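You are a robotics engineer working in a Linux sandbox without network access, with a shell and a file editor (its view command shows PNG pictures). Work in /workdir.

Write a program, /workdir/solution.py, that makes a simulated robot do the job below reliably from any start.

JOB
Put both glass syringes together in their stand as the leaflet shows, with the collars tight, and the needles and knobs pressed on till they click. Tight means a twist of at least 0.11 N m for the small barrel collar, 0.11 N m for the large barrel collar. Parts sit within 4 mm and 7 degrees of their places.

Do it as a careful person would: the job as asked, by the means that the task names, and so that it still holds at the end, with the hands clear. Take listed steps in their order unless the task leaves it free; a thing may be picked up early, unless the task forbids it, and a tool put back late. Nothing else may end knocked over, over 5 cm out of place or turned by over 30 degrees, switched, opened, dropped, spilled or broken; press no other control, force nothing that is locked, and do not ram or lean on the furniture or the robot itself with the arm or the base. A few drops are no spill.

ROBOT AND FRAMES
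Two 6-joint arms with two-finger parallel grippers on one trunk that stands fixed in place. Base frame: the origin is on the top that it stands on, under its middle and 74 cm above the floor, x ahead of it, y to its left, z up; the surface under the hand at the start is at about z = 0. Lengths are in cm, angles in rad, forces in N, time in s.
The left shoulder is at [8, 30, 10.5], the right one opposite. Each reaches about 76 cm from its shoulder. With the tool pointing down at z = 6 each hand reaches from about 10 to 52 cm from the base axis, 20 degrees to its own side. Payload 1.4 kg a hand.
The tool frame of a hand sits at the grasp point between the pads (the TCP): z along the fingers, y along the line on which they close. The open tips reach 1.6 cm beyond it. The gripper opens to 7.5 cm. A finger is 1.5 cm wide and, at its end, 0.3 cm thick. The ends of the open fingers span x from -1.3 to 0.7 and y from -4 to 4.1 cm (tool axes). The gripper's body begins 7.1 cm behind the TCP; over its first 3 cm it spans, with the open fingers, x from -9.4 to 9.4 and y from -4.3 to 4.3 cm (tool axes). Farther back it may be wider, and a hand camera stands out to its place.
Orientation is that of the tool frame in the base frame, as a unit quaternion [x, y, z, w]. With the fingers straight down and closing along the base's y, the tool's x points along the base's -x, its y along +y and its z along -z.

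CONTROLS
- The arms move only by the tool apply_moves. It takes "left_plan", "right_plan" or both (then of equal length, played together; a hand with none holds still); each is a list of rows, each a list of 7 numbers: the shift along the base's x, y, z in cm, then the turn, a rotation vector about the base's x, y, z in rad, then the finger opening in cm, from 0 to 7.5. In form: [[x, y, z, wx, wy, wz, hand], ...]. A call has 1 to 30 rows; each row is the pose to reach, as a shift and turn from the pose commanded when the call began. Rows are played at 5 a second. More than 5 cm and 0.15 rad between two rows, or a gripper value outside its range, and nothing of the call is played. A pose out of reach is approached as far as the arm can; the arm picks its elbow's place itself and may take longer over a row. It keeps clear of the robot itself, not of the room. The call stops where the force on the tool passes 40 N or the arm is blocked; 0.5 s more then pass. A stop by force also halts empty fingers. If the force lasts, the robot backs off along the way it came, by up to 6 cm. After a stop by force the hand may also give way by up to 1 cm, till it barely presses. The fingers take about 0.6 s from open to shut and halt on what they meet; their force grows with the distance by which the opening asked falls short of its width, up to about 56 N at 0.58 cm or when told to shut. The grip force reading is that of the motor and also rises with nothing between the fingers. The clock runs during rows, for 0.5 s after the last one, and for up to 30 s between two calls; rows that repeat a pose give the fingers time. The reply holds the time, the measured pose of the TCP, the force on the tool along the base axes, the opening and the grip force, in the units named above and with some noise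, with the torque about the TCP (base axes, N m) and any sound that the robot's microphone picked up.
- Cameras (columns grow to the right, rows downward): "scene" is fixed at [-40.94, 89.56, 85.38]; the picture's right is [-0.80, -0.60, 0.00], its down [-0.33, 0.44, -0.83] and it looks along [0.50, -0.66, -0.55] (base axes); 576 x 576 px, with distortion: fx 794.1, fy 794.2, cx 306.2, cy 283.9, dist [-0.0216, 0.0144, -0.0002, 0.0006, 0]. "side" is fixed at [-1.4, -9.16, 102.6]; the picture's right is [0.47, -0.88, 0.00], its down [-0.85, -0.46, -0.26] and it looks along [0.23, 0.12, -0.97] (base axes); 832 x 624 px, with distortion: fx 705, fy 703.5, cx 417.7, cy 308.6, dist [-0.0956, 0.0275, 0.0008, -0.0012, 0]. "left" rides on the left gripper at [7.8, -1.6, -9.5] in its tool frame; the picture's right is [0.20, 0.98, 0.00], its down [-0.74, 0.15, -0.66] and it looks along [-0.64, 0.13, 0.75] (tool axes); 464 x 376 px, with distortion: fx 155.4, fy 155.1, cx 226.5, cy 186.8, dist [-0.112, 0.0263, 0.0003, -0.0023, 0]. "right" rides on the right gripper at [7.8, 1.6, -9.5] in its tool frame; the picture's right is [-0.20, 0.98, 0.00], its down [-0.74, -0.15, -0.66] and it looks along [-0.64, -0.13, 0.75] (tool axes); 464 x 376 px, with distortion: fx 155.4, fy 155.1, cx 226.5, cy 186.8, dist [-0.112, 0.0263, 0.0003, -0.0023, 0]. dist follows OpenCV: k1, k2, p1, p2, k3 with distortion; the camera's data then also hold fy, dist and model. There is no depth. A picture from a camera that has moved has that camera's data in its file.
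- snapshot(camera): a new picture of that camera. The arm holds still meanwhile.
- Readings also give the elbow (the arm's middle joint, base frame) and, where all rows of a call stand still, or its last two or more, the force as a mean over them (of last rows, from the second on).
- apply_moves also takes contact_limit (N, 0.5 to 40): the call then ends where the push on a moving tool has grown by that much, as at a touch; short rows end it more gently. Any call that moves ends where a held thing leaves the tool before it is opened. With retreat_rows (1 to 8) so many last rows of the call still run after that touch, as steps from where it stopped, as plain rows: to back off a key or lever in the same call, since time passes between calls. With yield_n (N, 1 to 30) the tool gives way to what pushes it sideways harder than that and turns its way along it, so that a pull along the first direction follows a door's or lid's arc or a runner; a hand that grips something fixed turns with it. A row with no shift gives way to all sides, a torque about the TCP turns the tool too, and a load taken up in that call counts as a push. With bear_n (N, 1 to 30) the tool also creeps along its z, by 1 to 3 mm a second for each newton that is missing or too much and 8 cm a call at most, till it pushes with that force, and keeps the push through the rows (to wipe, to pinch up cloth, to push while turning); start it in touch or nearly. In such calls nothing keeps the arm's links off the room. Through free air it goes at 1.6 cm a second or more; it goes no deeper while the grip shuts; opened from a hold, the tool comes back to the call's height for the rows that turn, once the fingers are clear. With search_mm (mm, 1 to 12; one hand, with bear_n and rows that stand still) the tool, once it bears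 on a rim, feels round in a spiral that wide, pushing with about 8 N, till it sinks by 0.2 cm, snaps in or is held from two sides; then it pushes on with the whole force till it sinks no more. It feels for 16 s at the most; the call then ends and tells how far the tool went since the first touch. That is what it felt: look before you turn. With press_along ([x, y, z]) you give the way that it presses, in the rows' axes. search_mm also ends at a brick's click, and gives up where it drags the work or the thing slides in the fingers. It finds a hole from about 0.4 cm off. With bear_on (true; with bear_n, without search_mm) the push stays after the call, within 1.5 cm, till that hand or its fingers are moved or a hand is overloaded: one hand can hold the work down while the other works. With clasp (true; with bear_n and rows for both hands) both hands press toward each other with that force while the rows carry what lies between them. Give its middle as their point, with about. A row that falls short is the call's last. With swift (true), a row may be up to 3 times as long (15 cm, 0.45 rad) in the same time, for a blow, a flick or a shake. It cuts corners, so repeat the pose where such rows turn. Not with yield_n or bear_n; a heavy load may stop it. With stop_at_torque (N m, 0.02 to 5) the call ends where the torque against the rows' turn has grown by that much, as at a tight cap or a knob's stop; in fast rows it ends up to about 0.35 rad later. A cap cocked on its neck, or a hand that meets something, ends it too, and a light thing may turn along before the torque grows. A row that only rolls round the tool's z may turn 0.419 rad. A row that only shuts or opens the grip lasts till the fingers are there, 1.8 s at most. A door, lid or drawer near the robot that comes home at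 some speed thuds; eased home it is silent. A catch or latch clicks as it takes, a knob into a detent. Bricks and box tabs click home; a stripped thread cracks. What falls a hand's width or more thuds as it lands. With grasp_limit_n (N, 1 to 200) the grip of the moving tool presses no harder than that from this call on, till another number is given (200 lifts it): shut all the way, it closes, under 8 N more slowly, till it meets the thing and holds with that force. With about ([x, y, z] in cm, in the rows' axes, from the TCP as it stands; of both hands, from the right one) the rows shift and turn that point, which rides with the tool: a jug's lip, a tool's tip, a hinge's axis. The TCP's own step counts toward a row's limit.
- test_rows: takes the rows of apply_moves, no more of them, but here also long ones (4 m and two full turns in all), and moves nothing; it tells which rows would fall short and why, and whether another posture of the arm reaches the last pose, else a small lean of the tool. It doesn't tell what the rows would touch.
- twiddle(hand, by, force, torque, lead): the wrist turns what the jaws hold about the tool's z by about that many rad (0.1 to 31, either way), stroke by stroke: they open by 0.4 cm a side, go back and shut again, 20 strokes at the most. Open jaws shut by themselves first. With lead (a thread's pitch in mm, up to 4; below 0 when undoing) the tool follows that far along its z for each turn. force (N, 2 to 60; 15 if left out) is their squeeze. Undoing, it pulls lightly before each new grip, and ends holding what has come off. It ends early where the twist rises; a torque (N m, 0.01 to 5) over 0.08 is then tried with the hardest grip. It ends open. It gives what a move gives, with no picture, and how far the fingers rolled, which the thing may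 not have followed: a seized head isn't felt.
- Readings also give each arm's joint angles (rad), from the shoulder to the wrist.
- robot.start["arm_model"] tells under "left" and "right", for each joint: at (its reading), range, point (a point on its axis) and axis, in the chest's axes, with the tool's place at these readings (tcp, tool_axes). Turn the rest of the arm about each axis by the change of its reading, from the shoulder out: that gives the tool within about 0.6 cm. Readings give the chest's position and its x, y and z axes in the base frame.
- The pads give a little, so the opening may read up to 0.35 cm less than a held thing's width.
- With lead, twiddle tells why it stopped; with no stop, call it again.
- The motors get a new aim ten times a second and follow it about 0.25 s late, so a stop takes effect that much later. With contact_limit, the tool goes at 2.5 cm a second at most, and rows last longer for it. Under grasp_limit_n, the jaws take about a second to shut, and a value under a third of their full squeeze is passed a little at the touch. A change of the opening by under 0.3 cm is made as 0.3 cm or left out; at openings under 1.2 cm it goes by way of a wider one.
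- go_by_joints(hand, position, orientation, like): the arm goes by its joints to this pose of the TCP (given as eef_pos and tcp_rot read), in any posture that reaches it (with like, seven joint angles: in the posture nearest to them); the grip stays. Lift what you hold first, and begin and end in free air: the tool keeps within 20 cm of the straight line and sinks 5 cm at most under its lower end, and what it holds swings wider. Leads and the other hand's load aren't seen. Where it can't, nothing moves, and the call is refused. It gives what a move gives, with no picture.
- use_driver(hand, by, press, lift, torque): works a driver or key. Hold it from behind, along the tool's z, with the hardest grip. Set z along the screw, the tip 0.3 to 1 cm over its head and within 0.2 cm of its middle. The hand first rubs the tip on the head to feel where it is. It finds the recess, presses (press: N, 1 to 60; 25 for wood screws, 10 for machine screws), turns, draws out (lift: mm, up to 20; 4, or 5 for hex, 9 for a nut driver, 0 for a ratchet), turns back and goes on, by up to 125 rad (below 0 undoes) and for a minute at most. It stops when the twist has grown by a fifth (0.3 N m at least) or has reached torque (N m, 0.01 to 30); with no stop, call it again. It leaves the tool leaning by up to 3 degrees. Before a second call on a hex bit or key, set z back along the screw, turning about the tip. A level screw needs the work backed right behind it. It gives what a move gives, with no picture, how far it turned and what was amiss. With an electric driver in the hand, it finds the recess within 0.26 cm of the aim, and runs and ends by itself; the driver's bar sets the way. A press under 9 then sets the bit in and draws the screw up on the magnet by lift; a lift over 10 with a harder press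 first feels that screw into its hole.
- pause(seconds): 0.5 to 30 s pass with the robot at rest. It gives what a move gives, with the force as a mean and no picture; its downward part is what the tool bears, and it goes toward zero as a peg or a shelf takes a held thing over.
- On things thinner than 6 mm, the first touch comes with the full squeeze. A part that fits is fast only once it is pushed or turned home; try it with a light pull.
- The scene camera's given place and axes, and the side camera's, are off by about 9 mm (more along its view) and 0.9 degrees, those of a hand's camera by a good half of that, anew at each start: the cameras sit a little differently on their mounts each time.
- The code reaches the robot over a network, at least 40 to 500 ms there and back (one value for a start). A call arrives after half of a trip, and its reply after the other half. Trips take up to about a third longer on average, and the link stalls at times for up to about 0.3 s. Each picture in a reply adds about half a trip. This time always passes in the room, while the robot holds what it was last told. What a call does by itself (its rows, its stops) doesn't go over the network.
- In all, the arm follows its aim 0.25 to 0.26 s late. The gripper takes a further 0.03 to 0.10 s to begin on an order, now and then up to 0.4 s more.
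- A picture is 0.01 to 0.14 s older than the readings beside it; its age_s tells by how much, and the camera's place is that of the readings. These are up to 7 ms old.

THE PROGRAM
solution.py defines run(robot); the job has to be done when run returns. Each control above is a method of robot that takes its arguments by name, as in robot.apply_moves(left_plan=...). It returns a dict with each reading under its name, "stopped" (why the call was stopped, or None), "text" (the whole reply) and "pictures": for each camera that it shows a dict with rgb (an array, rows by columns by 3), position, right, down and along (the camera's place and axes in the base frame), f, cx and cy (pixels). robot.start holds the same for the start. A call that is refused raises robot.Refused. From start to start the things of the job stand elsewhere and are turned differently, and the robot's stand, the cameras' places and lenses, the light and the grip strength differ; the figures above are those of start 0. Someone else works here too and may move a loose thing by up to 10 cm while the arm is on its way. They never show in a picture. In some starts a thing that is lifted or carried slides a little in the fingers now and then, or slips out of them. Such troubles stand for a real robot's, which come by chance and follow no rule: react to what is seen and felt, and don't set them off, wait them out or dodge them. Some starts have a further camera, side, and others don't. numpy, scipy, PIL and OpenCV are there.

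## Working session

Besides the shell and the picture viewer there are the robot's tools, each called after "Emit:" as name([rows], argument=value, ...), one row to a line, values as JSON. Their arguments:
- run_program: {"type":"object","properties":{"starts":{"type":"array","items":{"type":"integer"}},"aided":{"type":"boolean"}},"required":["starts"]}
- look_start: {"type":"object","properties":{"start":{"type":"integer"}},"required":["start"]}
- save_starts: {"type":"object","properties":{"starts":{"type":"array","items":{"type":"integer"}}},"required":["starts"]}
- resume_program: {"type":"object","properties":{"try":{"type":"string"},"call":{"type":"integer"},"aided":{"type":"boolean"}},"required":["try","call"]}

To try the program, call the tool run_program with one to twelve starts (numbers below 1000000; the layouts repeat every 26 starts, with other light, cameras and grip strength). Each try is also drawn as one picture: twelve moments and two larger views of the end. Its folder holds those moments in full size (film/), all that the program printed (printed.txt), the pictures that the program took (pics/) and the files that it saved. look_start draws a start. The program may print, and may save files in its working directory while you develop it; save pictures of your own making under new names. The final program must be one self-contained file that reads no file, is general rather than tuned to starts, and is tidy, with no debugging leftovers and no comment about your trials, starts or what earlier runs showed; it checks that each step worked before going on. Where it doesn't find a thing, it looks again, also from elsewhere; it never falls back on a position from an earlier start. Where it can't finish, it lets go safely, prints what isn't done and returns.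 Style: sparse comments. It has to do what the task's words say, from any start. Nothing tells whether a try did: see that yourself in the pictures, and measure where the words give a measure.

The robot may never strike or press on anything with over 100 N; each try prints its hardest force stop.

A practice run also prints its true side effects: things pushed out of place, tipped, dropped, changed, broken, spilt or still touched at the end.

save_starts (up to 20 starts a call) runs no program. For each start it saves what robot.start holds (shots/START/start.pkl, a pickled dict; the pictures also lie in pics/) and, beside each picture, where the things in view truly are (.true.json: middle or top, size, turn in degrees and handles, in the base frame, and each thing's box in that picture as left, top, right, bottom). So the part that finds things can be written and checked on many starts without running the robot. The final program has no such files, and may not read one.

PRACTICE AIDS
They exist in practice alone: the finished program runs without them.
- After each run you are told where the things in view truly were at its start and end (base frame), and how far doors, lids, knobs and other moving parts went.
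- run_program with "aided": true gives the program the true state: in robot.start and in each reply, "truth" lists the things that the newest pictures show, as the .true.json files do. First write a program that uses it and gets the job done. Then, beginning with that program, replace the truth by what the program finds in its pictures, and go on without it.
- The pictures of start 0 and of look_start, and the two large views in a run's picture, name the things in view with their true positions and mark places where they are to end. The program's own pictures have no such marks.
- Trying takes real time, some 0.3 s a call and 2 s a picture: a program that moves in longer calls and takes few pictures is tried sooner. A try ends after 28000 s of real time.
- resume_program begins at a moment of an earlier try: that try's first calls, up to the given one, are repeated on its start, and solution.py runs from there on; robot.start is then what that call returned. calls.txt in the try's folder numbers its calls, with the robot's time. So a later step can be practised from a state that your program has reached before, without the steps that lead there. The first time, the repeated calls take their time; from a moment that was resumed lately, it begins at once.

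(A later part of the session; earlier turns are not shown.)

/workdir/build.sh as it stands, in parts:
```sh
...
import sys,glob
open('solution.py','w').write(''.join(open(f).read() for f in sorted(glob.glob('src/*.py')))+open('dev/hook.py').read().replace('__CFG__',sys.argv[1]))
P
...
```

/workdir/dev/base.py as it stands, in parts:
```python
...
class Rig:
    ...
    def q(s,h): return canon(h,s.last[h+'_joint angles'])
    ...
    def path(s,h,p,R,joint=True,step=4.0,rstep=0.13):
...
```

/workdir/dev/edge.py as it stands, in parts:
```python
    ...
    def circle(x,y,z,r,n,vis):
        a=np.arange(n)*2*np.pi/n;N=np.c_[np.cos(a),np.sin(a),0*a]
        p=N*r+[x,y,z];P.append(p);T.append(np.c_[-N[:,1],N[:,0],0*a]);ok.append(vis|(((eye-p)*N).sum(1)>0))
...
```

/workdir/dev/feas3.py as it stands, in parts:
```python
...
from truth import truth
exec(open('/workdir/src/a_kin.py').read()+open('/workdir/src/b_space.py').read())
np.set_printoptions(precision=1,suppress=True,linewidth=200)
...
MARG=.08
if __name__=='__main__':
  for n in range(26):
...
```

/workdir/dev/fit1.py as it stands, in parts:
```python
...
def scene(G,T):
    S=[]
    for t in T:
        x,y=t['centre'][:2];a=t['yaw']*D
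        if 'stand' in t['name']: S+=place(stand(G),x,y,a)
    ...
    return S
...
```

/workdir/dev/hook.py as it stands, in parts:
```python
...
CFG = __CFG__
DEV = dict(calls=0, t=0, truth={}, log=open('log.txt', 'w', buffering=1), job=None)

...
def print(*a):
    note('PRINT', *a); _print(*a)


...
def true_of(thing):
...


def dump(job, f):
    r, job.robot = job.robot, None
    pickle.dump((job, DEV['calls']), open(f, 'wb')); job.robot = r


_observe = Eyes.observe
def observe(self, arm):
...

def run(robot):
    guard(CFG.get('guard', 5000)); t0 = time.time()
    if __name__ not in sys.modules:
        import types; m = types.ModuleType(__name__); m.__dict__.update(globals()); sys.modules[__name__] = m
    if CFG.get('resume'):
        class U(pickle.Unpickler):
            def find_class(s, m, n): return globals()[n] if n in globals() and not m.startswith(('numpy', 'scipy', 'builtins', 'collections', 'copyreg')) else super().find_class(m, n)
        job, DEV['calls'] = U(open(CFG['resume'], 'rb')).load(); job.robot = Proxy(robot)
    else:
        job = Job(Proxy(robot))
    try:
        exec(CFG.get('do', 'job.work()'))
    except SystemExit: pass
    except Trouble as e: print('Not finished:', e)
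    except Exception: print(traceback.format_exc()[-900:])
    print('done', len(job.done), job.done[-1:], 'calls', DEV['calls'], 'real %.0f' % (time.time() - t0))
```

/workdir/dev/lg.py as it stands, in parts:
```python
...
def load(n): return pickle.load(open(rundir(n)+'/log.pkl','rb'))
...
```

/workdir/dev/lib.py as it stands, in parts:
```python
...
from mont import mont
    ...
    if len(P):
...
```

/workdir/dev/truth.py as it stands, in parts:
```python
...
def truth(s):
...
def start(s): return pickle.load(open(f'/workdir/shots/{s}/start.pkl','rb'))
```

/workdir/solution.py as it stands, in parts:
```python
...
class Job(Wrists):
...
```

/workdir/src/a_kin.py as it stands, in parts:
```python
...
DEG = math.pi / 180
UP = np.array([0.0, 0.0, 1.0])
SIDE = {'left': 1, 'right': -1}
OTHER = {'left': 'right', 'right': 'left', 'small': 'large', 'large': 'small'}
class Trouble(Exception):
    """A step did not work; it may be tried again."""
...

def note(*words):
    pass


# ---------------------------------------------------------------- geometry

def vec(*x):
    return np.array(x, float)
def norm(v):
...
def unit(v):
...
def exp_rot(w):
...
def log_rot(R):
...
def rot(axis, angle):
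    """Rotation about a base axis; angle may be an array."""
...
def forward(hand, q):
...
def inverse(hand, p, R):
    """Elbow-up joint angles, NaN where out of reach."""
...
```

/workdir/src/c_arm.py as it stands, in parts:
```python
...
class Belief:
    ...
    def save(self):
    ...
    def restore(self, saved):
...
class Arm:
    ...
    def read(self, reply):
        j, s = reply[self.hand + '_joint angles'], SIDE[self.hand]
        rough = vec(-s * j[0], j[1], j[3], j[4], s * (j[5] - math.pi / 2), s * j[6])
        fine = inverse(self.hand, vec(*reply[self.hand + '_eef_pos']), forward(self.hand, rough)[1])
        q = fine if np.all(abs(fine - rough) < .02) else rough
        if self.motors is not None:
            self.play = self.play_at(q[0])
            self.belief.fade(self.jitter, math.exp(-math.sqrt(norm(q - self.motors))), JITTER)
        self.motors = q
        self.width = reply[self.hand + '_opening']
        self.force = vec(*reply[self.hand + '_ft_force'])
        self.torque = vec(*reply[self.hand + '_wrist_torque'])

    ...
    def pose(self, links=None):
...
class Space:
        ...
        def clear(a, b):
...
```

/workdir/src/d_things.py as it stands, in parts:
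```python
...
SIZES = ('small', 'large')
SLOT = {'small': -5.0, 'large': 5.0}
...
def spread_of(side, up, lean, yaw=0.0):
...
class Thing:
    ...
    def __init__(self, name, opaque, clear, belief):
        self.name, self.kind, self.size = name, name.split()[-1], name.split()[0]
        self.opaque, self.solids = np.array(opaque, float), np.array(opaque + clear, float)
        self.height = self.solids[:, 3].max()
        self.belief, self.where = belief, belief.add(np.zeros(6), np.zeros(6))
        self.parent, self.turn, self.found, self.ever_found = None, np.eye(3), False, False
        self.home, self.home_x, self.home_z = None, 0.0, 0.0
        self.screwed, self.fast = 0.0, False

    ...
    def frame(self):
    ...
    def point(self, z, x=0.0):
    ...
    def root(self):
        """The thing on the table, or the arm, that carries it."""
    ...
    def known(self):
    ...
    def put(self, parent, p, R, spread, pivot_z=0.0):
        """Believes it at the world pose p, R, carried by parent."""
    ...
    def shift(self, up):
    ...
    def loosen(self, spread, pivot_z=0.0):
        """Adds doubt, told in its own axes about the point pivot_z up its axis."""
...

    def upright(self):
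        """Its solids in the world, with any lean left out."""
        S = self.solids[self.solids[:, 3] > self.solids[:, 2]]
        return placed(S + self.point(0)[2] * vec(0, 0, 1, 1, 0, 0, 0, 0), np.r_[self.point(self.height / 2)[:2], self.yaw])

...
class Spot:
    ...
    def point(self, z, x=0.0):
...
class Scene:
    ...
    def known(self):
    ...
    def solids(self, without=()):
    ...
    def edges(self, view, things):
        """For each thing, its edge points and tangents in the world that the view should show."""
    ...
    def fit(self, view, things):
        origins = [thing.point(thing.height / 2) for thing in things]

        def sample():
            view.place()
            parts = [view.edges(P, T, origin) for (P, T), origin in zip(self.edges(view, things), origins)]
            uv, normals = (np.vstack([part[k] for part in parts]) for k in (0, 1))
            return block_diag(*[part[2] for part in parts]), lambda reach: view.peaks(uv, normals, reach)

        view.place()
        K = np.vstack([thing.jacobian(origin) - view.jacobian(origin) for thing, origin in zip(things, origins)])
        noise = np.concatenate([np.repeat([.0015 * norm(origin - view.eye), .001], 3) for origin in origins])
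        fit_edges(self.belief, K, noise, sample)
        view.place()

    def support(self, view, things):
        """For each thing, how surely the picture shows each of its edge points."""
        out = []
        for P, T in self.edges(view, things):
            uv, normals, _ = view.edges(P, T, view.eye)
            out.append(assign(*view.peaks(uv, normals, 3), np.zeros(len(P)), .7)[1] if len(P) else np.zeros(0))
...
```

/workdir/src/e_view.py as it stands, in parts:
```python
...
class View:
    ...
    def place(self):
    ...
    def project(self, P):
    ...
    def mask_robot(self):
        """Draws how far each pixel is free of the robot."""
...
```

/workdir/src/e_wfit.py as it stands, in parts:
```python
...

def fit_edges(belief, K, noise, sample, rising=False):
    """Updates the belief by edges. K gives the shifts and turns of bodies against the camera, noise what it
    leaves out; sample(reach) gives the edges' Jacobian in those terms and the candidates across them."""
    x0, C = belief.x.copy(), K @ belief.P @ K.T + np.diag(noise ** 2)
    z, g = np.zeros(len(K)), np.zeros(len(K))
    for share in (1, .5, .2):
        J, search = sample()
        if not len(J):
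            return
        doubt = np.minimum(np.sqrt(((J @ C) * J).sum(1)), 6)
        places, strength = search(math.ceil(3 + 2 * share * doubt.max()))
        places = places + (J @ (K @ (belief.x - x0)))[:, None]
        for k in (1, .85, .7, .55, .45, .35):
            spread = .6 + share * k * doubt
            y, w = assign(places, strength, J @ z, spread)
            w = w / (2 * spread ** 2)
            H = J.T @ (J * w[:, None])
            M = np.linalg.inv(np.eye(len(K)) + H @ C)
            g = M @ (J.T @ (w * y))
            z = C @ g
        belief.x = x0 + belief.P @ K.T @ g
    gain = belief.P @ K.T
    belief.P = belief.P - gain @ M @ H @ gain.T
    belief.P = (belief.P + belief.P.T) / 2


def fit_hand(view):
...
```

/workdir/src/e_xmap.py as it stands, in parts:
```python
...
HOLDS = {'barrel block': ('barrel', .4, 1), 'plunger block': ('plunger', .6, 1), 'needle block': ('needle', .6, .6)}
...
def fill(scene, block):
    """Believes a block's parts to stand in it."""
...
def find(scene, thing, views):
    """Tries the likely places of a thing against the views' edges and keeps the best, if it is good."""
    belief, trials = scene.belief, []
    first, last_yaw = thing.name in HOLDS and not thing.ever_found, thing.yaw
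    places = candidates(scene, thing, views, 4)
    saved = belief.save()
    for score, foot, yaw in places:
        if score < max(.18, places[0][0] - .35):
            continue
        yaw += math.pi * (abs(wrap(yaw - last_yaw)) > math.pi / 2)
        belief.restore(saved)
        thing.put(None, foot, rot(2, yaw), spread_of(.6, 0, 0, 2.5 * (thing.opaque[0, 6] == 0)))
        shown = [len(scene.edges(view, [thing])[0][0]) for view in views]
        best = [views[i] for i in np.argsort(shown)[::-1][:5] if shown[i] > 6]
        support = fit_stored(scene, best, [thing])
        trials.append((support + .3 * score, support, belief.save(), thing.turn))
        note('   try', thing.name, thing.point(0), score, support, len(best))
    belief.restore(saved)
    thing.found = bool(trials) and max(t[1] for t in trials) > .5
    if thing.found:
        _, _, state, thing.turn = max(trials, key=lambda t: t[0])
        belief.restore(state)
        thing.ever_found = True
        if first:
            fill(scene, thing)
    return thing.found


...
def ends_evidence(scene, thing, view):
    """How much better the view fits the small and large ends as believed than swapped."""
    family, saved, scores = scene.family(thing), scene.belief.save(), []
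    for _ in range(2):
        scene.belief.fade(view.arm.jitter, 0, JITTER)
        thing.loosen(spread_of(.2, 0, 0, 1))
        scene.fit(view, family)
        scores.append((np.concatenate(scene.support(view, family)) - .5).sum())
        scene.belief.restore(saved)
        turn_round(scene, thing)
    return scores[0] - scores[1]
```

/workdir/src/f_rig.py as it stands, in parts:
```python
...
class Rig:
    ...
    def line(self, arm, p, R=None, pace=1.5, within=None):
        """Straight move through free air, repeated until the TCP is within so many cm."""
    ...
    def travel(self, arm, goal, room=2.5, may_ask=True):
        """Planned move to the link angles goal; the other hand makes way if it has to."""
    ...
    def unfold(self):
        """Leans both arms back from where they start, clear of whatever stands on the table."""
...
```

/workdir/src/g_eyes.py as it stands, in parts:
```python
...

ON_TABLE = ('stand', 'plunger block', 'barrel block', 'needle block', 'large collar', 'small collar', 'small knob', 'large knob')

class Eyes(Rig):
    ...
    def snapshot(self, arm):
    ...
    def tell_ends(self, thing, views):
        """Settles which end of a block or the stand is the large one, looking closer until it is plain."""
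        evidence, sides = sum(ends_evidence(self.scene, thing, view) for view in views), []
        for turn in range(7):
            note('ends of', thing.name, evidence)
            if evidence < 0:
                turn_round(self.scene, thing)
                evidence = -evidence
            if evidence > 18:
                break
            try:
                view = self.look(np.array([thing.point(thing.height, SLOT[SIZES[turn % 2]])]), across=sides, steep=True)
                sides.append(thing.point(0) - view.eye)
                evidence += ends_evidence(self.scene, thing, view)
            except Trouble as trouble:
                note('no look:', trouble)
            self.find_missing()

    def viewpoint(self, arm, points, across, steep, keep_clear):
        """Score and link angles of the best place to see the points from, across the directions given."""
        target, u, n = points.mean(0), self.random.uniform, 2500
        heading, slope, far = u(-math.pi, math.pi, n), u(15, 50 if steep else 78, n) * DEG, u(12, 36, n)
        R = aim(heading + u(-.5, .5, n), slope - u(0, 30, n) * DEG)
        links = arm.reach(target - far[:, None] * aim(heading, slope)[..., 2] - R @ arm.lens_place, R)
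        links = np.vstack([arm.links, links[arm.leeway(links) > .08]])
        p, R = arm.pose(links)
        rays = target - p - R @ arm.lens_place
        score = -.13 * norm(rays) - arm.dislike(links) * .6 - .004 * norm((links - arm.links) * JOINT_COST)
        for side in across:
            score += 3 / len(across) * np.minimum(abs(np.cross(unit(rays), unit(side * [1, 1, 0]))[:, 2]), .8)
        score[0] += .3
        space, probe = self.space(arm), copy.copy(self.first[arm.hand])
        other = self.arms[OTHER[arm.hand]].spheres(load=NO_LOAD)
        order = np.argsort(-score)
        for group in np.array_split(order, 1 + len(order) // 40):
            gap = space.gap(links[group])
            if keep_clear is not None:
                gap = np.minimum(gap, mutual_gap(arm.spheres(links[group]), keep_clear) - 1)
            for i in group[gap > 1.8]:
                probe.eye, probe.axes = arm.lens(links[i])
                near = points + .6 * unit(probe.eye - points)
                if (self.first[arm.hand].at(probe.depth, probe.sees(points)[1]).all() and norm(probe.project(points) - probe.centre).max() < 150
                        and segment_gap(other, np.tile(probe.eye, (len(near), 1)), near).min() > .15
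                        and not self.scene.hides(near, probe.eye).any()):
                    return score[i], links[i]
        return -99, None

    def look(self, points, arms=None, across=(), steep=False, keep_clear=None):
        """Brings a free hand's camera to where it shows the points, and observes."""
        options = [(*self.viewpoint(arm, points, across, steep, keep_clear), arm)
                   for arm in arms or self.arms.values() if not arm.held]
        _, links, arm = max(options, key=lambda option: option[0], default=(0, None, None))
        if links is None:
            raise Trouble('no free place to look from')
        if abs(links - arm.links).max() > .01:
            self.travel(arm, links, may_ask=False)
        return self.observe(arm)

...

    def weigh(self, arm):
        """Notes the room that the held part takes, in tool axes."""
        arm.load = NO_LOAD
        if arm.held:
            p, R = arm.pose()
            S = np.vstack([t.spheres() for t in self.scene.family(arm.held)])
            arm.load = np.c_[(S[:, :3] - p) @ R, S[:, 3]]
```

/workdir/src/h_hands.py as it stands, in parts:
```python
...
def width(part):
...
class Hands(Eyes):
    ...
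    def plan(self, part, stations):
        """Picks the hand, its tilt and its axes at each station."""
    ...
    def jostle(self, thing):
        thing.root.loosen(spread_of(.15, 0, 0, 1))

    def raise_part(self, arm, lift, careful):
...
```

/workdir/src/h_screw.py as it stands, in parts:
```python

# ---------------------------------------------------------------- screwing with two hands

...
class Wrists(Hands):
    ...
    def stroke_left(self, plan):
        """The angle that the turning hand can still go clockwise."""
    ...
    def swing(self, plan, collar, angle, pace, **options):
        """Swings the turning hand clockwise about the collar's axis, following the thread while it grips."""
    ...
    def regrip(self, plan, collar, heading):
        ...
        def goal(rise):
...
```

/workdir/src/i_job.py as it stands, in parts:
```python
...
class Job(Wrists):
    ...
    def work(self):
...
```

```bash
cd /workdir && python3 - <<'P'
def sub(f, a, b, n=1):
    s = open(f).read()
    assert s.count(a) >= 1, (f, a)
    if n == 1: assert s.count(a) == 1, (f, a, s.count(a))
    open(f, 'w').write(s.replace(a, b))

sub('src/e_wfit.py', '''def fit_edges(belief, K, noise, sample, rising=False):
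    """Updates the belief by edges. K gives the shifts and turns of bodies against the camera, noise what it
    leaves out; sample(reach) gives the edges' Jacobian in those terms and the candidates across them."""
''', '''def fit_edges(belief, K, noise, sample):
    """Updates the belief by edges and returns how unlikely the change was. K gives the shifts and turns of bodies
    against the camera, noise what it leaves out; sample gives the edges' Jacobian in those terms and a search."""
''')
sub('src/e_wfit.py', '''        if not len(J):
            return
''', '''        if not len(J):
            return 0.0
''')
sub('src/e_wfit.py', '''    belief.P = (belief.P + belief.P.T) / 2
''', '''    belief.P = (belief.P + belief.P.T) / 2
    return g @ z / 2
''')
sub('src/d_things.py', '''        fit_edges(self.belief, K, noise, sample)
        view.place()

    def support(self, view, things):
        """For each thing, how surely the picture shows each of its edge points."""
        out = []
        for P, T in self.edges(view, things):
''', '''        surprise = fit_edges(self.belief, K, noise, sample)
        view.place()
        return surprise

    def support(self, view, things, lengthwise=True):
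        """For each thing, how surely the picture shows each of its edge points, with or without those along it."""
        out = []
        view.place()
        for thing, (P, T) in zip(things, self.edges(view, things)):
            if not lengthwise and thing.oblong:
                P, T = (a[abs(T @ thing.frame()[1][:, 0]) < .999] for a in (P, T))
''')
sub('src/d_things.py', '''        self.height = self.solids[:, 3].max()
''', '''        self.height, self.oblong = self.solids[:, 3].max(), self.opaque[0, 6] == 0
''')
sub('src/d_things.py', '''    def upright(self):
''', '''    def wander(self, far):
        self.loosen(spread_of(far, 0, 0, 5 * far * self.oblong))

    def upright(self):
''')
sub('src/e_xmap.py', "spread_of(.6, 0, 0, 2.5 * (thing.opaque[0, 6] == 0))", "spread_of(.6, 0, 0, 2.5 * thing.oblong)")
sub('src/e_xmap.py', "        thing.loosen(spread_of(.2, 0, 0, 1))\n", "        thing.wander(.2)\n")
sub('src/h_hands.py', "        thing.root.loosen(spread_of(.15, 0, 0, 1))\n", "        thing.root.wander(.17)\n")

s = open('src/g_eyes.py').read()
i = s.index('    def look(self, points')
j = s.index('    def weigh(self, arm)')
s = s[:i] + '''    def face(self, points, arms, across=(), steep=False, keep_clear=None):
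        """Brings a free hand's camera to where it shows the points; returns that hand."""
        for _ in range(3):
            options = [(*self.viewpoint(arm, points, across, steep, keep_clear), arm) for arm in arms if not arm.held]
            _, links, arm = max(options, key=lambda option: option[0], default=(0, None, None))
            try:
                if links is not None and abs(links - arm.links).max() > .01:
                    self.travel(arm, links, may_ask=False)
            except Trouble as trouble:
                note('no view from there:', trouble)
                continue
            if links is not None:
                return arm
        raise Trouble('no free place to look from')

    def observe(self, arms, *needed):
        """Fits the belief to new pictures of these hands, and makes sure that they show the needed things."""
        views = [self.snapshot(arm) for arm in arms]
        self.fit_standing(views)
        for arm in self.arms.values():
            if arm.held:
                self.fit_held(views, arm)
            self.weigh(arm)
        for thing in needed:
            if thing.known and self.shown(views, thing, 10) < .28:
                thing.root.found = False
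            if not thing.known:
                raise Trouble('the %s is not where it was' % thing.name)
        return views

    def shown(self, views, thing, enough):
        """How well the nearby views show a thing where it is believed; 1 if they show too little of it to tell."""
        near = [view for view in views if norm(thing.point(0) - view.eye) < 42]
        support = np.concatenate([np.zeros(0)] + [self.scene.support(view, [thing], lengthwise=False)[0] for view in near])
        return support.mean() if len(support) > enough else 1

    def fit_standing(self, views):
        """A thing on the table that the views do not show near its place counts as missing."""
        things = [t for t in self.scene.known() if t.kind != 'leaflet' and isinstance(t.root, Thing)]
        roots, astray = [t for t in things if t.parent is None], []
        saved = self.belief.save()
        for turn in range(3):
            self.belief.restore(saved)
            for thing in roots:
                thing.wander(.8 if thing in astray else .04)
            for view in views:
                self.scene.fit(view, [t for t in things if t.known])
            astray = [t for t in roots if t.found and self.shown(views, t, 40 if t.oblong else 14) < .38]
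            if not astray:
                return
            for thing in astray:
                note('astray:', thing.name, turn)
                thing.found = turn == 0

    def fit_held(self, views, arm):
        """The held part may have slid or swung between the fingers: keeps the account that fits best."""
        part, saved, trials = arm.held, self.belief.save(), []
        family, grip = self.scene.family(part), (arm.pose()[0] - part.point(0)) @ part.frame()[1][:, 2]
        for slide in (None, 0, -.6, -1.2, -1.8, .5):
            self.belief.restore(saved)
            if slide is not None:
                part.shift(slide)
                part.loosen(vec(.2, .02, .3, .3 * DEG, 4 * DEG, 0), grip - slide)
            cost = sum(self.scene.fit(view, family) for view in views) + 4 * (slide is not None)
            gain = sum((np.concatenate(self.scene.support(view, family)) - .5).sum() for view in views)
            trials.append((gain - cost, self.belief.save()))
        note('   held', [t[0] for t in trials])
        self.belief.restore(max(trials, key=lambda trial: trial[0])[1])

''' + s[j:]
open('src/g_eyes.py', 'w').write(s)
sub('src/g_eyes.py', '''                view = self.look(np.array([thing.point(thing.height, SLOT[SIZES[turn % 2]])]), across=sides, steep=True)
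''', '''                end = thing.point(thing.height, SLOT[SIZES[turn % 2]])
                view, = self.observe([self.face(end[None], self.arms.values(), sides, steep=True)], thing)
''')
sub('src/g_eyes.py', "u(15, 50 if steep else 78, n) * DEG", "u(15, 50 if steep else 95, n) * DEG")
sub('src/g_eyes.py', "near = points + .6 * unit(probe.eye - points)", "near = points + 1.7 * unit((probe.eye - points) * [1, 1, 0]) + .1 * UP")
P
cat > dev/obs.py <<'P'
# rebuilds saved observations of the older runs
from lib import *
import lib
def unpickle(f):
    class U(pickle.Unpickler):
        def find_class(s, m, n): return getattr(lib,n) if hasattr(lib,n) and not m.startswith(('numpy', 'scipy', 'builtins', 'collections', 'copyreg')) else super().find_class(m, n)
    return U(open(f,'rb')).load()
def upgrade(job):
    for t in job.scene.things.values():
        t.oblong=t.opaque[0,6]==0
        for k,v in dict(home=None,home_x=0,home_z=0,screwed=0,fast=False).items():
            if not hasattr(t,k): setattr(t,k,v)
    return job
def old_obs(run,n,ckrun=None):
    job=upgrade(unpickle(sorted(glob.glob('/workdir/runs/%s/ck*.pkl'%(ckrun or run)))[0])[0]);o=pickle.load(open('/workdir/runs/%s/o%04d.pkl'%(run,n),'rb'))
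    for h,a in job.arms.items(): a.motors,a.play,a.width=o['arms'][h];a.held=None
    job.belief.restore(o['prior'])
    for name,(par,turn,found) in o['things'].items():
        t=job.scene[name];t.turn,t.found=turn,found;t.parent=job.arms[par] if par in SIDE else par and job.scene[par]
        if par in SIDE: job.arms[par].held=t
    arm=job.arms[o['hand']];v=copy.copy(job.first[o['hand']]);v.__dict__.pop('colours',None)
    v.arm,v.motors,v.play,v.width=arm,o['motors'],arm.play,arm.width;other=job.arms[OTHER[o['hand']]];v.other=other,other.motors,other.width
    v.rgb=o['rgb'];v.smooth=cv2.GaussianBlur(v.rgb.astype(np.float32),(0,0),.6);v.place();v.mask_robot()
    return job,v,o
P
cat > dev/ast1.py <<'P'
from obs import *
run=sys.argv[1]
for f in sorted(glob.glob('/workdir/runs/%s/o*.pkl'%run))[::int(sys.argv[2])]:
    n=int(f[-8:-4]);job,v,o=old_obs(run,n);t0=time.time();saved=job.belief.save()
    job.fit_standing([v]);dt=time.time()-t0;out=[]
    roots=[t for t in job.scene.things.values() if t.parent is None and t.kind!='leaflet' and t.ever_found]
    good={t:job.shown([v],t,40 if t.oblong else 14) for t in roots}
    for t in roots:
        if good[t]==1: continue
        s='%s %.2f'%(t.name[0]+t.kind[:3],good[t])
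        if t.oblong and norm(t.point(0)-v.eye)<25:
            job.belief.restore(saved);job.belief.x[t.where][:3]+=3*t.turn[:,0];t.wander(.8);job.scene.fit(v,job.scene.family(t));s+='(%.2f)'%job.shown([v],t,40)
        out.append(s+('' if t.found else ' LOST'))
    print(n,'%.1fs'%dt,' '.join(out))
P
cd dev && python3 ast1.py 025_start28 3; python3 ast1.py 025_start35 2
```

```text
48 0.1s ssta 0.69 bblo 0.81(0.18) scol 0.71 skno 0.70
68 0.1s ssta 0.74 scol 0.70 skno 0.68
93 0.1s ssta 0.68(0.14) bblo 0.79(0.11) skno 0.77
138 0.1s ssta 0.67(0.13) bblo 0.74 nblo 0.69 skno 0.69
185 0.1s 
215 0.1s ssta 0.66(0.11) nblo 0.67 skno 0.72
238 0.1s ssta 0.71 bblo 0.78
268 0.1s ssta 0.73
309 0.1s pblo 0.81(0.07)
360 0.1s 
405 0.1s ssta 0.66 skno 0.64
425 0.1s ssta 0.66 bblo 0.81 skno 0.71
451 0.1s lcol 0.61 lkno 0.66
497 0.1s ssta 0.66(0.14) skno 0.62
515 0.1s ssta 0.56 bblo 0.76
600 0.1s ssta 0.67(0.16) skno 0.57
685 0.1s ssta 0.69 skno 0.69
708 0.1s ssta 0.62 bblo 0.80
736 0.1s pblo 0.78(1.00) lkno 0.64
756 0.1s ssta 0.66
47 0.1s ssta 0.65(0.15) bblo 0.80
52 0.1s bblo 0.80(0.22)
69 0.1s ssta 0.63
91 0.1s ssta 0.67 bblo 0.83
96 0.1s bblo 0.74(0.12)
120 0.1s ssta 0.76
143 0.1s ssta 0.62 bblo 0.84
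165 0.1s ssta 0.68 nblo 0.71(0.16)
197 0.1s ssta 0.67 bblo 0.80
203 0.1s ssta 0.71
237 0.1s ssta 0.66
259 0.1s ssta 0.67 bblo 0.85 nblo 0.75(0.04) scol 0.72 skno 0.74
292 0.1s ssta 0.63 bblo 0.85 scol 0.74
298 0.1s ssta 0.76
```

```bash
cd /workdir && cat dev/truth.py && python3 - <<'P'
import sys;sys.path.insert(0,'dev')
from truth import *
for t in truth(4): print({k:v for k,v in t.items() if k not in('box',)})
P
ls shots | tr '\n' ' '; cat dev/sc4.py | head -20
```

```text
import json,glob,pickle,numpy as np
def truth(s):
    out={}
    for f in sorted(glob.glob(f'/workdir/shots/{s}/pics/*.true.json')):
        for t in json.load(open(f))['things']:
            out[(t['name'],tuple(t['centre']))]=t
    return list(out.values())
def start(s): return pickle.load(open(f'/workdir/shots/{s}/start.pkl','rb'))
{'name': 'syringe stand', 'centre': [28.5, -1.9, 5.9], 'size': [22.0, 10.0, 11.8], 'yaw': 164.0, 'tilt': 0, 'foot_top_z': [0.0, 11.8]}
{'name': 'small syringe barrel', 'centre': [40.6, 21.0, 4.1], 'size': [2.0, 2.0, 7.4], 'yaw': -82.0, 'tilt': 180, 'foot_top_z': [0.4, 7.8]}
{'name': 'small syringe plunger', 'centre': [37.0, -16.5, 5.2], 'size': [1.5, 1.5, 9.2], 'yaw': -84.0, 'tilt': 0, 'foot_top_z': [0.6, 9.8]}
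{'name': 'large syringe barrel', 'centre': [42.0, 11.0, 4.7], 'size': [2.4, 2.4, 8.6], 'yaw': -82.0, 'tilt': 180, 'foot_top_z': [0.4, 9.0]}
{'name': 'large syringe plunger', 'centre': [38.1, -26.4, 5.8], 'size': [1.9, 1.9, 10.4], 'yaw': -84.0, 'tilt': 0, 'foot_top_z': [0.6, 11.0]}
{'name': 'capped syringe needle', 'centre': [23.0, 24.3, 3.8], 'size': [0.8, 0.8, 6.3], 'yaw': -80.0, 'tilt': 180, 'foot_top_z': [0.6, 6.9]}
{'name': 'small barrel collar', 'centre': [26.0, -14.6, 0.7], 'size': [2.8, 2.8, 1.3], 'yaw': -74.0, 'tilt': 180, 'foot_top_z': [0.0, 1.3]}
{'name': 'thumb knob', 'centre': [22.1, -46.8, 0.8], 'size': [2.4, 2.4, 1.6], 'yaw': -51.0, 'tilt': 0, 'foot_top_z': [0.0, 1.6]}
{'name': 'capped syringe needle', 'centre': [24.0, 18.4, 3.8], 'size': [0.8, 0.8, 6.3], 'yaw': -80.0, 'tilt': 180, 'foot_top_z': [0.6, 6.9]}
{'name': 'large barrel collar', 'centre': [26.5, -27.2, 0.7], 'size': [3.2, 3.2, 1.3], 'yaw': -63.0, 'tilt': 180, 'foot_top_z': [0.0, 1.3]}
{'name': 'thumb knob', 'centre': [30.0, -20.8, 0.8], 'size': [2.4, 2.4, 1.6], 'yaw': 32.0, 'tilt': 0, 'foot_top_z': [0.0, 1.6]}
{'name': 'plunger block', 'centre': [37.6, -21.4, 0.8], 'size': [16.0, 5.0, 1.6], 'yaw': -84.0, 'tilt': 0, 'foot_top_z': [0.0, 1.6]}
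{'name': 'barrel block', 'centre': [41.3, 16.0, 1.7], 'size': [16.0, 5.0, 3.4], 'yaw': -82.0, 'tilt': 0, 'foot_top_z': [0.0, 3.4]}
{'name': 'needle block', 'centre': [23.5, 21.3, 2.2], 'size': [12.0, 5.0, 4.4], 'yaw': -80.0, 'tilt': 0, 'foot_top_z': [0.0, 4.4]}
{'name': 'leaflet', 'centre': [61.9, -3.4, 13.3], 'size': [42.0, 19.3, 26.5], 'yaw': -90.0, 'tilt': 0, 'foot_top_z': [0.0, 26.5]}
0 1 10 11 12 13 14 15 16 17 18 19 2 20 21 22 23 24 25 3 4 5 6 7 8 9 import sys; sys.path.insert(0,'/workdir/dev')
from lib import *
data=pickle.load(open('v/sc.pkl','rb'))
def og(h,q,op): return float(own_gap(h,q,body(h,q,op)))
OK=[];NO=[]
for h,Q,op,k in data:
    OK+=[og(h,q,op) for q in Q[:k][-1:]]
    if k is not None and (lambda S:(S[:,2]-S[:,3]).min())(body(h,Q[k],op))>0.2: NO.append((og(h,Q[k],op),h,Q[k],op))
print(len(OK),len(NO),np.percentile(OK,[0,1,10,50,90]),np.percentile([n[0] for n in NO],[0,10,50,75,90,95,99,100]))
j=[0.346, -0.764, 0.0, 2.384, 0.939, 1.646, 0.051]
q=vec(-j[0],j[1],j[3],j[4],j[5]-math.pi/2,j[6]); print(og('left',q,1.9))
def parts(h,q,op):
    S=body(h,q,op); shoulder, elbow = chain(h, q)[:2]
    H, foot = S[..., :-N_ARM, :], pivot(h) * [1, 1, 0]
    L=[segment_gap(H, shoulder, elbow) - 3.8, segment_gap(H, foot, foot + 7 * UP) - 4.6, segment_gap(S, foot * [1, -1, 1], foot * [1, -1, 1] + 11 * UP) - 4.6,segment_gap(S, vec(0, 0, 0), vec(0, 0, 7)) - 4.7,segment_gap(S, vec(0, 0, 8), vec(-22, 0, 60)) - 2.5]
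    return [(round(float(l.min()),1),int(l.argmin())-2*len(FINGER)) for l in L]
print(parts('left',q,1.9))
for n in sorted(NO,key=lambda n:-n[0])[:25]: print('%.2f'%n[0],n[1],(n[2]/DEG).round(),n[3],forward(n[1],n[2])[0].round(),parts(*n[1:]))
```

```bash
cd /workdir && python3 - <<'P'
s = open('dev/hook.py').read()
i = s.index('_observe = Eyes.observe')
j = s.index('def run(robot)')
s = s[:i] + '''_observe, _fit_standing, _play = Eyes.observe, Eyes.fit_standing, Rig.play
def fit_standing(self, views):
    for v in views: v.smooth_ = v.__dict__.pop('smooth')
    keep = self.first; self.first = None
    r, self.robot = self.robot, None
    smooth = [v.__dict__.pop('smooth_') for v in views]
    pickle.dump((self, views, DEV['truth']), open('o%04d.pkl' % DEV['calls'], 'wb'))
    self.first, self.robot = keep, r
    for v, s in zip(views, smooth): v.smooth = s
    DEV['views'] = views
    return _fit_standing(self, views)
Eyes.fit_standing = fit_standing


def observe(self, arms, *needed):
    DEV['views'] = []
    try:
        return _observe(self, arms, *needed)
    finally:
        for k, view in enumerate(DEV['views']):
            things = [t for t in self.scene.known() if t.kind != 'leaflet']
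            out = []
            for t, s in zip(things, self.scene.support(view, things)):
                if len(s) <= 8 or norm(t.point(0) - view.eye) > 28: continue
                key = true_of(t)
                out.append('%s%s %.2f/%d' % (t.name[0], t.kind[:3], s.mean(), len(s)) + (' %s' % (t.point(t.height / 2) - key['centre']).round(1) + ('t%d' % key['tilt'] if key['tilt'] % 180 else '') if key else ''))
            note('   see', view.arm.hand, ' | '.join(out).replace('  ', ' ').replace('[ ', '['))
            im = cv2.resize((255 * (view.rgb[..., ::-1] / 255.) ** .8).astype(np.uint8), None, fx=3, fy=3, interpolation=cv2.INTER_CUBIC)
            for P, _ in self.scene.edges(view, things):
                for u in view.project(P): cv2.circle(im, tuple(np.round(((u + .5) * 3 - .5) * 8).astype(int).tolist()), 8, (0, 0, 255), -1, cv2.LINE_AA, 3)
            cv2.imwrite('o%04d%s.jpg' % (DEV['calls'], view.arm.hand[0]), im[::-1, ::-1])
Eyes.observe = observe


def play(self, arm, rows, **options):
    part = arm.held
    try:
        return _play(self, arm, rows, **options)
    finally:
        if part is not None and DEV['truth']:
            key = true_of(part)
            if key:
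                d = vec(*key['centre']) - arm.pose()[0]
                last = DEV.get('inhand')
                if last and last[0] is part and last[2] == DEV['calls'] - 1 and (abs(d[2] - last[1][2]) > .3 or abs(key['tilt'] - last[3]) > 2) and np.abs(np.array(rows)[:, 3:]).max() < .1 or arm.held is None:
                    note('   SLIP?', part.name, 'rel', last and last[1], d, 'tilt', key['tilt'], 'centre', key['centre'], 'width', arm.width)
                DEV['inhand'] = part, d, DEV['calls'], key['tilt']
Rig.play = play


def finished(self, name):
    DEV['done'].append(name); note('=== DONE', name)
    dump(self, 'ck%04d.pkl' % DEV['calls'])
    if CFG.get('until') == name: raise SystemExit
Job.finished = finished


''' + s[j:]
s = s.replace("job=None)", "done=[])").replace("len(job.done), job.done[-1:]", "len(DEV['done']), DEV['done'][-1:]")
open('dev/hook.py', 'w').write(s)
P
cat > dev/dry.py <<'P'
# the whole job on a make-believe robot without errors, pictures or contact: tests the planners
from lib import *
import lib
from truth import start
LOG=[]
def note(*w): LOG.append(' '.join('%.2f'%x if isinstance(x,float) else str(x) for x in w))
lib.note=note
class Fake:
    class Refused(Exception): pass
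    def __init__(s,n):
        s.start=dict(start(n));s.st={k:v for k,v in s.start.items() if k!='pictures'};s.st.update(stopped=None,text='');s.calls=s.rows=0;s.q={};s.low={}
    def apply_moves(s,**k):
        s.calls+=1
        for h in SIDE:
            P=k.get(h+'_plan')
            if not P: continue
            P=np.array(P);assert len(P)<=30;s.rows+=len(P)
            d=np.diff(np.vstack([np.zeros(7),P]),axis=0);assert norm(d[:,:3]).max()<5
            Rs=[np.eye(3)]+[exp_rot(r[3:6]) for r in P];assert max(norm(log_rot(b@a.T)) for a,b in zip(Rs,Rs[1:]))<.15
            arm=s.job.arms[h];p,R=forward(h,arm.motors);p=p+P[-1,:3];R=Rs[-1]@R;q=inverse(h,p,R);g=SIDE[h]
            assert np.isfinite(q).all()
            s.st[h+'_eef_pos']=p.tolist();s.st[h+'_joint angles']=[-g*q[0],q[1],0,q[2],q[3],g*q[4]+math.pi/2,g*q[5]]
            s.st[h+'_opening']=P[-1,6] or (arm.width if arm.held or getattr(arm,'shut',0) else 0)
        return dict(s.st)
def inject(job,n,rng=None):
    sc=job.scene;T=truth(n);by={t['name']:t for t in T};knobs=[t for t in T if 'knob' in t['name']]
    for name in ON_TABLE+('leaflet',):
        th=sc[name];t={'stand':by['syringe stand'],'small collar':by['small barrel collar'],'large collar':by['large barrel collar'],'small knob':knobs[0],'large knob':knobs[1]}.get(name) or by[name]
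        th.put(None,vec(*t['centre'][:2],0),rot(2,t['yaw']*DEG),np.zeros(6));th.ever_found=True
        if name in HOLDS: fill(sc,th)
    sc.wall=-52
class Dry(Job):
    def observe(self,arms,*needed):
        for a in self.arms.values(): self.weigh(a)
        self.robot.calls+=len(arms)
    def close_on(self,arm,part):
        arm.shut=1;arm.width=self.robot.st[arm.hand+'_opening']=width(part)-.1;self.grip(arm,0);return True
    def lower(self,arm,goal,depth,step,strain):
        if strain==.55: depth-=.5
        self.line(arm,*goal(-depth));return depth
    def press(self,*a): return True
    def drive(self,plan,collar):
        self.regrip(plan,collar,plan.first);self.swing(plan,collar,self.stroke_left(plan),.9);self.regrip(plan,collar,plan.first)
def dry(n,cls=Dry):
    LOG.clear();r=Fake(n);job=r.job=cls(r);inject(job,n);t0=time.time();job.unfold()
    try: job.work();res='ok'
    except Trouble as e: res='FAILED %s'%e
    return job,r,res,time.time()-t0
if __name__=='__main__':
    for n in map(int,sys.argv[1:]):
        job,r,res,dt=dry(n)
        plans=[l.split() for l in LOG if l.startswith('plan')]
        print(n,res,'calls',r.calls,'rows',r.rows,'%.0fs'%dt,'|',' '.join((p[3][0]+p[4]) if p[1]!='screwing' else 'S'+p[2][0]+p[3] for p in plans),'|',collections.Counter(l[:30] for l in LOG if l.startswith('no ')).most_common(),flush=True)
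        open('/tmp/dry%d.log'%n,'w').write('\n'.join(LOG))
P
sed -i "s/^                note('   stroke', collar.screwed.*/                note('   stroke', collar.screwed \/ DEG, turner.torque[2], holder.torque[2], turner.force, holder.force, truly(collar))/; s/^            note('     creep'.*/            note('     creep', collar.screwed \/ DEG, twists[-1], turner.torque[2], holder.torque[2], truly(collar))/" src/h_screw.py
python3 - <<'P'
s=open('/workdir/dev/hook.py').read()
s=s.replace("def dump(job, f):","""def truly(collar):
    T = [true_of(t) for t in (collar.parent, collar)]
    return [T[0]['yaw'], T[1]['yaw'], T[1]['centre'][2]] if all(T) else ''


def dump(job, f):""")
open('/workdir/dev/hook.py','w').write(s)
s=open('/workdir/src/a_kin.py').read()
s=s.replace("def note(*words):\n    pass\n","def note(*words):\n    pass\n\n\ndef truly(collar):\n    pass\n")
open('/workdir/src/a_kin.py','w').write(s)
P
cd dev && export OMP_NUM_THREADS=1 OPENBLAS_NUM_THREADS=1 && timeout 500 python3 dry.py 4
```

```text
4 ok calls 394 rows 1286 9s | l2.99 l2.99 l1.29 l2.38 l1.56 l2.87 r2.87 r2.74 r2.75 r2.65 Sl10.06 Sr10.12 r1.39 r2.74 | []
```

```bash
cd /workdir/dev && export OMP_NUM_THREADS=1 OPENBLAS_NUM_THREADS=1 && (timeout 560 python3 dry.py $(seq 0 12) > /tmp/d1.txt 2>&1 & timeout 560 python3 dry.py $(seq 13 25) > /tmp/d2.txt 2>&1; wait); cat /tmp/d1.txt /tmp/d2.txt | cut -c1-330
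```

```text
0 ok calls 386 rows 1345 10s | l2.98 l2.99 l1.38 l2.59 l1.01 l2.50 r2.74 r2.50 l2.59 r2.32 Sr9.83 Sr8.78 r2.48 r2.49 | [('no side view: no free place to', 3)]
1 ok calls 388 rows 1186 30s | r2.99 r2.97 r1.59 r2.54 r1.67 r2.90 r2.73 r2.10 r2.63 r2.73 Sl9.65 Sl10.19 r2.67 r1.95 | [('no view from there: no clear w', 3)]
Traceback (most recent call last):
  File "/workdir/dev/dry.py", line 51, in <module>
    job,r,res,dt=dry(n)
                 ~~~^^^
  File "/workdir/dev/dry.py", line 45, in dry
    LOG.clear();r=Fake(n);job=r.job=cls(r);inject(job,n);t0=time.time();job.unfold()
                                           ~~~~~~^^^^^^^
  File "/workdir/dev/dry.py", line 28, in inject
    th=sc[name];t={'stand':by['syringe stand'],'small collar':by['small barrel collar'],'large collar':by['large barrel collar'],'small knob':knobs[0],'large knob':knobs[1]}.get(name) or by[name]
                                                                                                                                                                                           ~~^^^^^^
KeyError: 'leaflet'
13 ok calls 390 rows 1224 7s | l2.99 l2.99 r1.68 r2.98 l1.57 l2.29 r2.98 r2.68 r2.77 r2.48 Sr9.34 Sr10.14 r1.74 r2.47 | []
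14 ok calls 394 rows 1265 6s | l2.98 l2.98 r1.43 r2.99 l1.63 l2.68 r2.73 r2.62 r2.49 l2.68 Sr9.23 Sr10.16 l2.19 l2.60 | []
15 ok calls 394 rows 1281 6s | l2.99 l3.00 l1.68 l3.00 l1.66 l2.85 l2.75 l2.24 l2.73 l2.74 Sr9.58 Sr9.81 r2.50 l2.71 | []
16 ok calls 393 rows 1331 20s | l2.98 l2.98 l1.52 l2.99 l1.57 l2.85 l2.74 r2.73 l2.69 r2.62 Sr9.91 Sr10.05 l2.49 r2.73 | [('no view from there: no clear w', 1)]
fit knob (small): no hand has room to move the small knob
fit knob (small): no hand has room to move the small knob
fit knob (small): no hand has room to move the small knob
fit knob (small): no hand has room to move the small knob
fit knob (small): no hand has room to move the small knob
17 FAILED no hand has room to move the small knob calls 343 rows 1040 24s | l2.99 l2.73 r1.55 r2.25 r1.42 r2.98 r2.72 r2.51 l2.73 r2.09 Sr10.09 Sr9.45 | [('no view from there: no clear w', 2)]
18 ok calls 394 rows 1282 7s | l2.98 l2.98 l1.48 l2.98 l1.56 l2.37 l2.63 r2.48 l2.73 l2.42 Sr8.01 Sr10.17 l1.73 l2.48 | []
fit knob (small): no hand has room to move the small knob
fit knob (small): no hand has room to move the small knob
fit knob (small): no hand has room to move the small knob
fit knob (small): no hand has room to move the small knob
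fit knob (small): no hand has room to move the small knob
19 FAILED no hand has room to move the small knob calls 345 rows 1116 7s | r2.99 l2.99 l1.58 l2.98 r1.63 r2.81 r2.99 r2.74 r2.80 l0.53 Sl9.62 Sl9.45 | []
Traceback (most recent call last):
  File "/workdir/dev/dry.py", line 51, in <module>
    job,r,res,dt=dry(n)
                 ~~~^^^
  File "/workdir/dev/dry.py", line 45, in dry
    LOG.clear();r=Fake(n);job=r.job=cls(r);inject(job,n);t0=time.time();job.unfold()
                                           ~~~~~~^^^^^^^
  File "/workdir/dev/dry.py", line 28, in inject
    th=sc[name];t={'stand':by['syringe stand'],'small collar':by['small barrel collar'],'large collar':by['large barrel collar'],'small knob':knobs[0],'large knob':knobs[1]}.get(name) or by[name]
                                                                                                                                                                                           ~~^^^^^^
KeyError: 'leaflet'
```

```bash
cd /workdir/dev && export OMP_NUM_THREADS=1 OPENBLAS_NUM_THREADS=1 && python3 - <<'P'
from truth import *
for n in range(26):
    T=truth(n);print(n,len(T),' '.join('%s%s(%.0f,%.0f%s)'%(t['name'][0],t['name'].split()[-1][:3],t['centre'][0],t['centre'][1],';%.0f'%t['yaw'] if t['size'][0]>5 else '') for t in sorted(T,key=lambda t:t['name'].split()[-1]) if t['foot_top_z'][0]==0))
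P
grep -h "wall" ../runs/018*/printed.txt ../runs/018*/log.txt | head
```

```text
0 15 bblo(36,34;-74) nblo(23,28;-113) pblo(33,-14;-103) scol(21,-11) lcol(14,-8) tkno(41,-13) tkno(30,-27) llea(56,-2;-90) ssta(11,13;177)
1 15 pblo(39,-41;-97) bblo(44,8;-56) nblo(15,5;-94) scol(26,-28) lcol(39,-26) tkno(32,-43) tkno(20,-46) llea(63,-19;-88) ssta(37,-12;-168)
2 14 nblo(20,7;-74) bblo(36,-2;-98) pblo(44,-35;-78) scol(27,-21) lcol(19,-35) tkno(35,-44) tkno(36,-19) ssta(19,-9;179)
3 15 pblo(42,-50;-108) bblo(38,3;-114) nblo(20,-1;-82) scol(23,-33) lcol(33,-38) tkno(39,-35) tkno(16,-44) llea(62,-14;-86) ssta(33,-18;13)
4 15 pblo(38,-21;-84) bblo(41,16;-82) nblo(24,21;-80) scol(26,-15) lcol(26,-27) tkno(22,-47) tkno(30,-21) llea(62,-3;-90) ssta(28,-2;164)
5 15 pblo(36,-37;-108) bblo(36,5;-80) nblo(20,4;-76) scol(24,-28) lcol(18,-32) tkno(46,-7) tkno(26,-40) llea(62,-18;-90) ssta(23,-15;-29)
6 15 bblo(42,31;-84) nblo(31,41;-112) pblo(39,-10;-95) scol(34,11) lcol(32,-0) tkno(16,-1) tkno(35,-25) llea(57,19;-91) ssta(23,18;-89)
7 15 bblo(42,24;-72) pblo(35,-26;-116) nblo(30,23;-67) scol(33,-14) lcol(16,-14) tkno(20,-39) tkno(42,-43) llea(58,1;-90) ssta(21,0;33)
8 15 bblo(40,22;-115) pblo(32,-15;-102) nblo(22,18;-87) scol(17,-7) lcol(15,-19) tkno(39,-43) tkno(31,-31) llea(58,-6;-90) ssta(33,5;176)
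9 15 bblo(44,36;-69) nblo(26,26;-84) pblo(38,-14;-97) scol(26,-1) lcol(19,-4) tkno(51,-17) tkno(22,7) llea(62,18;-87) ssta(39,14;-65)
10 14 nblo(34,41;-58) pblo(45,-9;-84) bblo(46,42;-78) scol(24,12) lcol(33,-8) tkno(22,19) tkno(54,-22) ssta(38,16;-82)
11 15 bblo(37,35;-80) pblo(39,-22;-108) nblo(25,31;-92) scol(18,-6) lcol(36,-9) tkno(30,-5) tkno(50,-14) llea(55,16;-93) ssta(28,13;167)
12 15 pblo(38,-25;-82) bblo(39,19;-115) nblo(16,9;-55) scol(28,-16) lcol(25,-28) tkno(50,-42) tkno(38,-41) llea(60,-0;-88) ssta(35,3;178)
13 15 bblo(43,21;-101) pblo(46,-17;-92) nblo(20,15;-99) scol(33,-12) lcol(37,-18) tkno(15,-45) tkno(42,-37) llea(63,-9;-90) ssta(29,-1;8)
14 15 bblo(37,25;-93) pblo(42,-27;-75) nblo(28,17;-92) scol(26,-15) lcol(40,-14) tkno(21,-29) tkno(19,-17) llea(62,-8;-89) ssta(37,1;161)
15 15 bblo(43,34;-55) nblo(29,36;-95) pblo(45,-14;-93) scol(37,-6) lcol(25,-12) tkno(46,1) tkno(19,-18) llea(62,13;-91) ssta(32,12;120)
16 15 bblo(39,23;-96) pblo(37,-19;-115) nblo(27,27;-97) scol(34,5) lcol(19,-8) tkno(26,-23) tkno(24,-8) llea(57,9;-95) ssta(18,7;-134)
17 15 pblo(40,-24;-67) bblo(46,20;-82) nblo(19,13;-111) scol(25,-23) lcol(17,-21) tkno(15,-30) tkno(18,-6) llea(62,-0;-93) ssta(38,-1;-54)
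18 15 bblo(38,28;-63) nblo(28,25;-90) pblo(43,-18;-90) scol(15,1) lcol(24,-3) tkno(45,-4) tkno(20,-9) llea(59,10;-92) ssta(35,6;-96)
19 15 pblo(32,-35;-78) nblo(27,17;-86) bblo(38,4;-89) scol(32,-22) lcol(16,-26) tkno(6,-43) tkno(25,-37) llea(56,1;-84) ssta(23,-7;-66)
20 14 bblo(38,10;-63) pblo(39,-40;-116) nblo(14,4;-122) scol(20,-23) lcol(29,-40) tkno(20,-54) tkno(50,-40) ssta(36,-12;119)
21 15 bblo(38,32;-70) nblo(26,33;-90) pblo(35,-7;-102) scol(22,-6) lcol(28,-18) tkno(42,2) tkno(36,-30) llea(58,-4;-92) ssta(35,12;6)
22 15 bblo(42,45;-103) nblo(23,39;-84) pblo(38,-6;-78) scol(24,11) lcol(18,-0) tkno(55,-6) tkno(17,-17) llea(62,23;-92) ssta(42,17;75)
23 15 bblo(40,24;-81) nblo(27,26;-99) pblo(32,-16;-117) scol(23,-14) lcol(18,-9) tkno(38,10) tkno(39,-3) llea(56,10;-89) ssta(28,6;93)
24 15 bblo(38,20;-78) pblo(46,-20;-66) nblo(27,21;-113) scol(34,-8) lcol(28,-27) tkno(26,-11) tkno(40,-37) llea(63,-4;-90) ssta(39,2;-171)
25 15 bblo(45,30;-84) pblo(34,-22;-95) nblo(25,24;-94) scol(17,-0) lcol(16,-11) tkno(39,-7) tkno(44,-9) llea(61,4;-89) ssta(33,5;-176)grep: ../runs/018*/log.txt: No such file or directory
```

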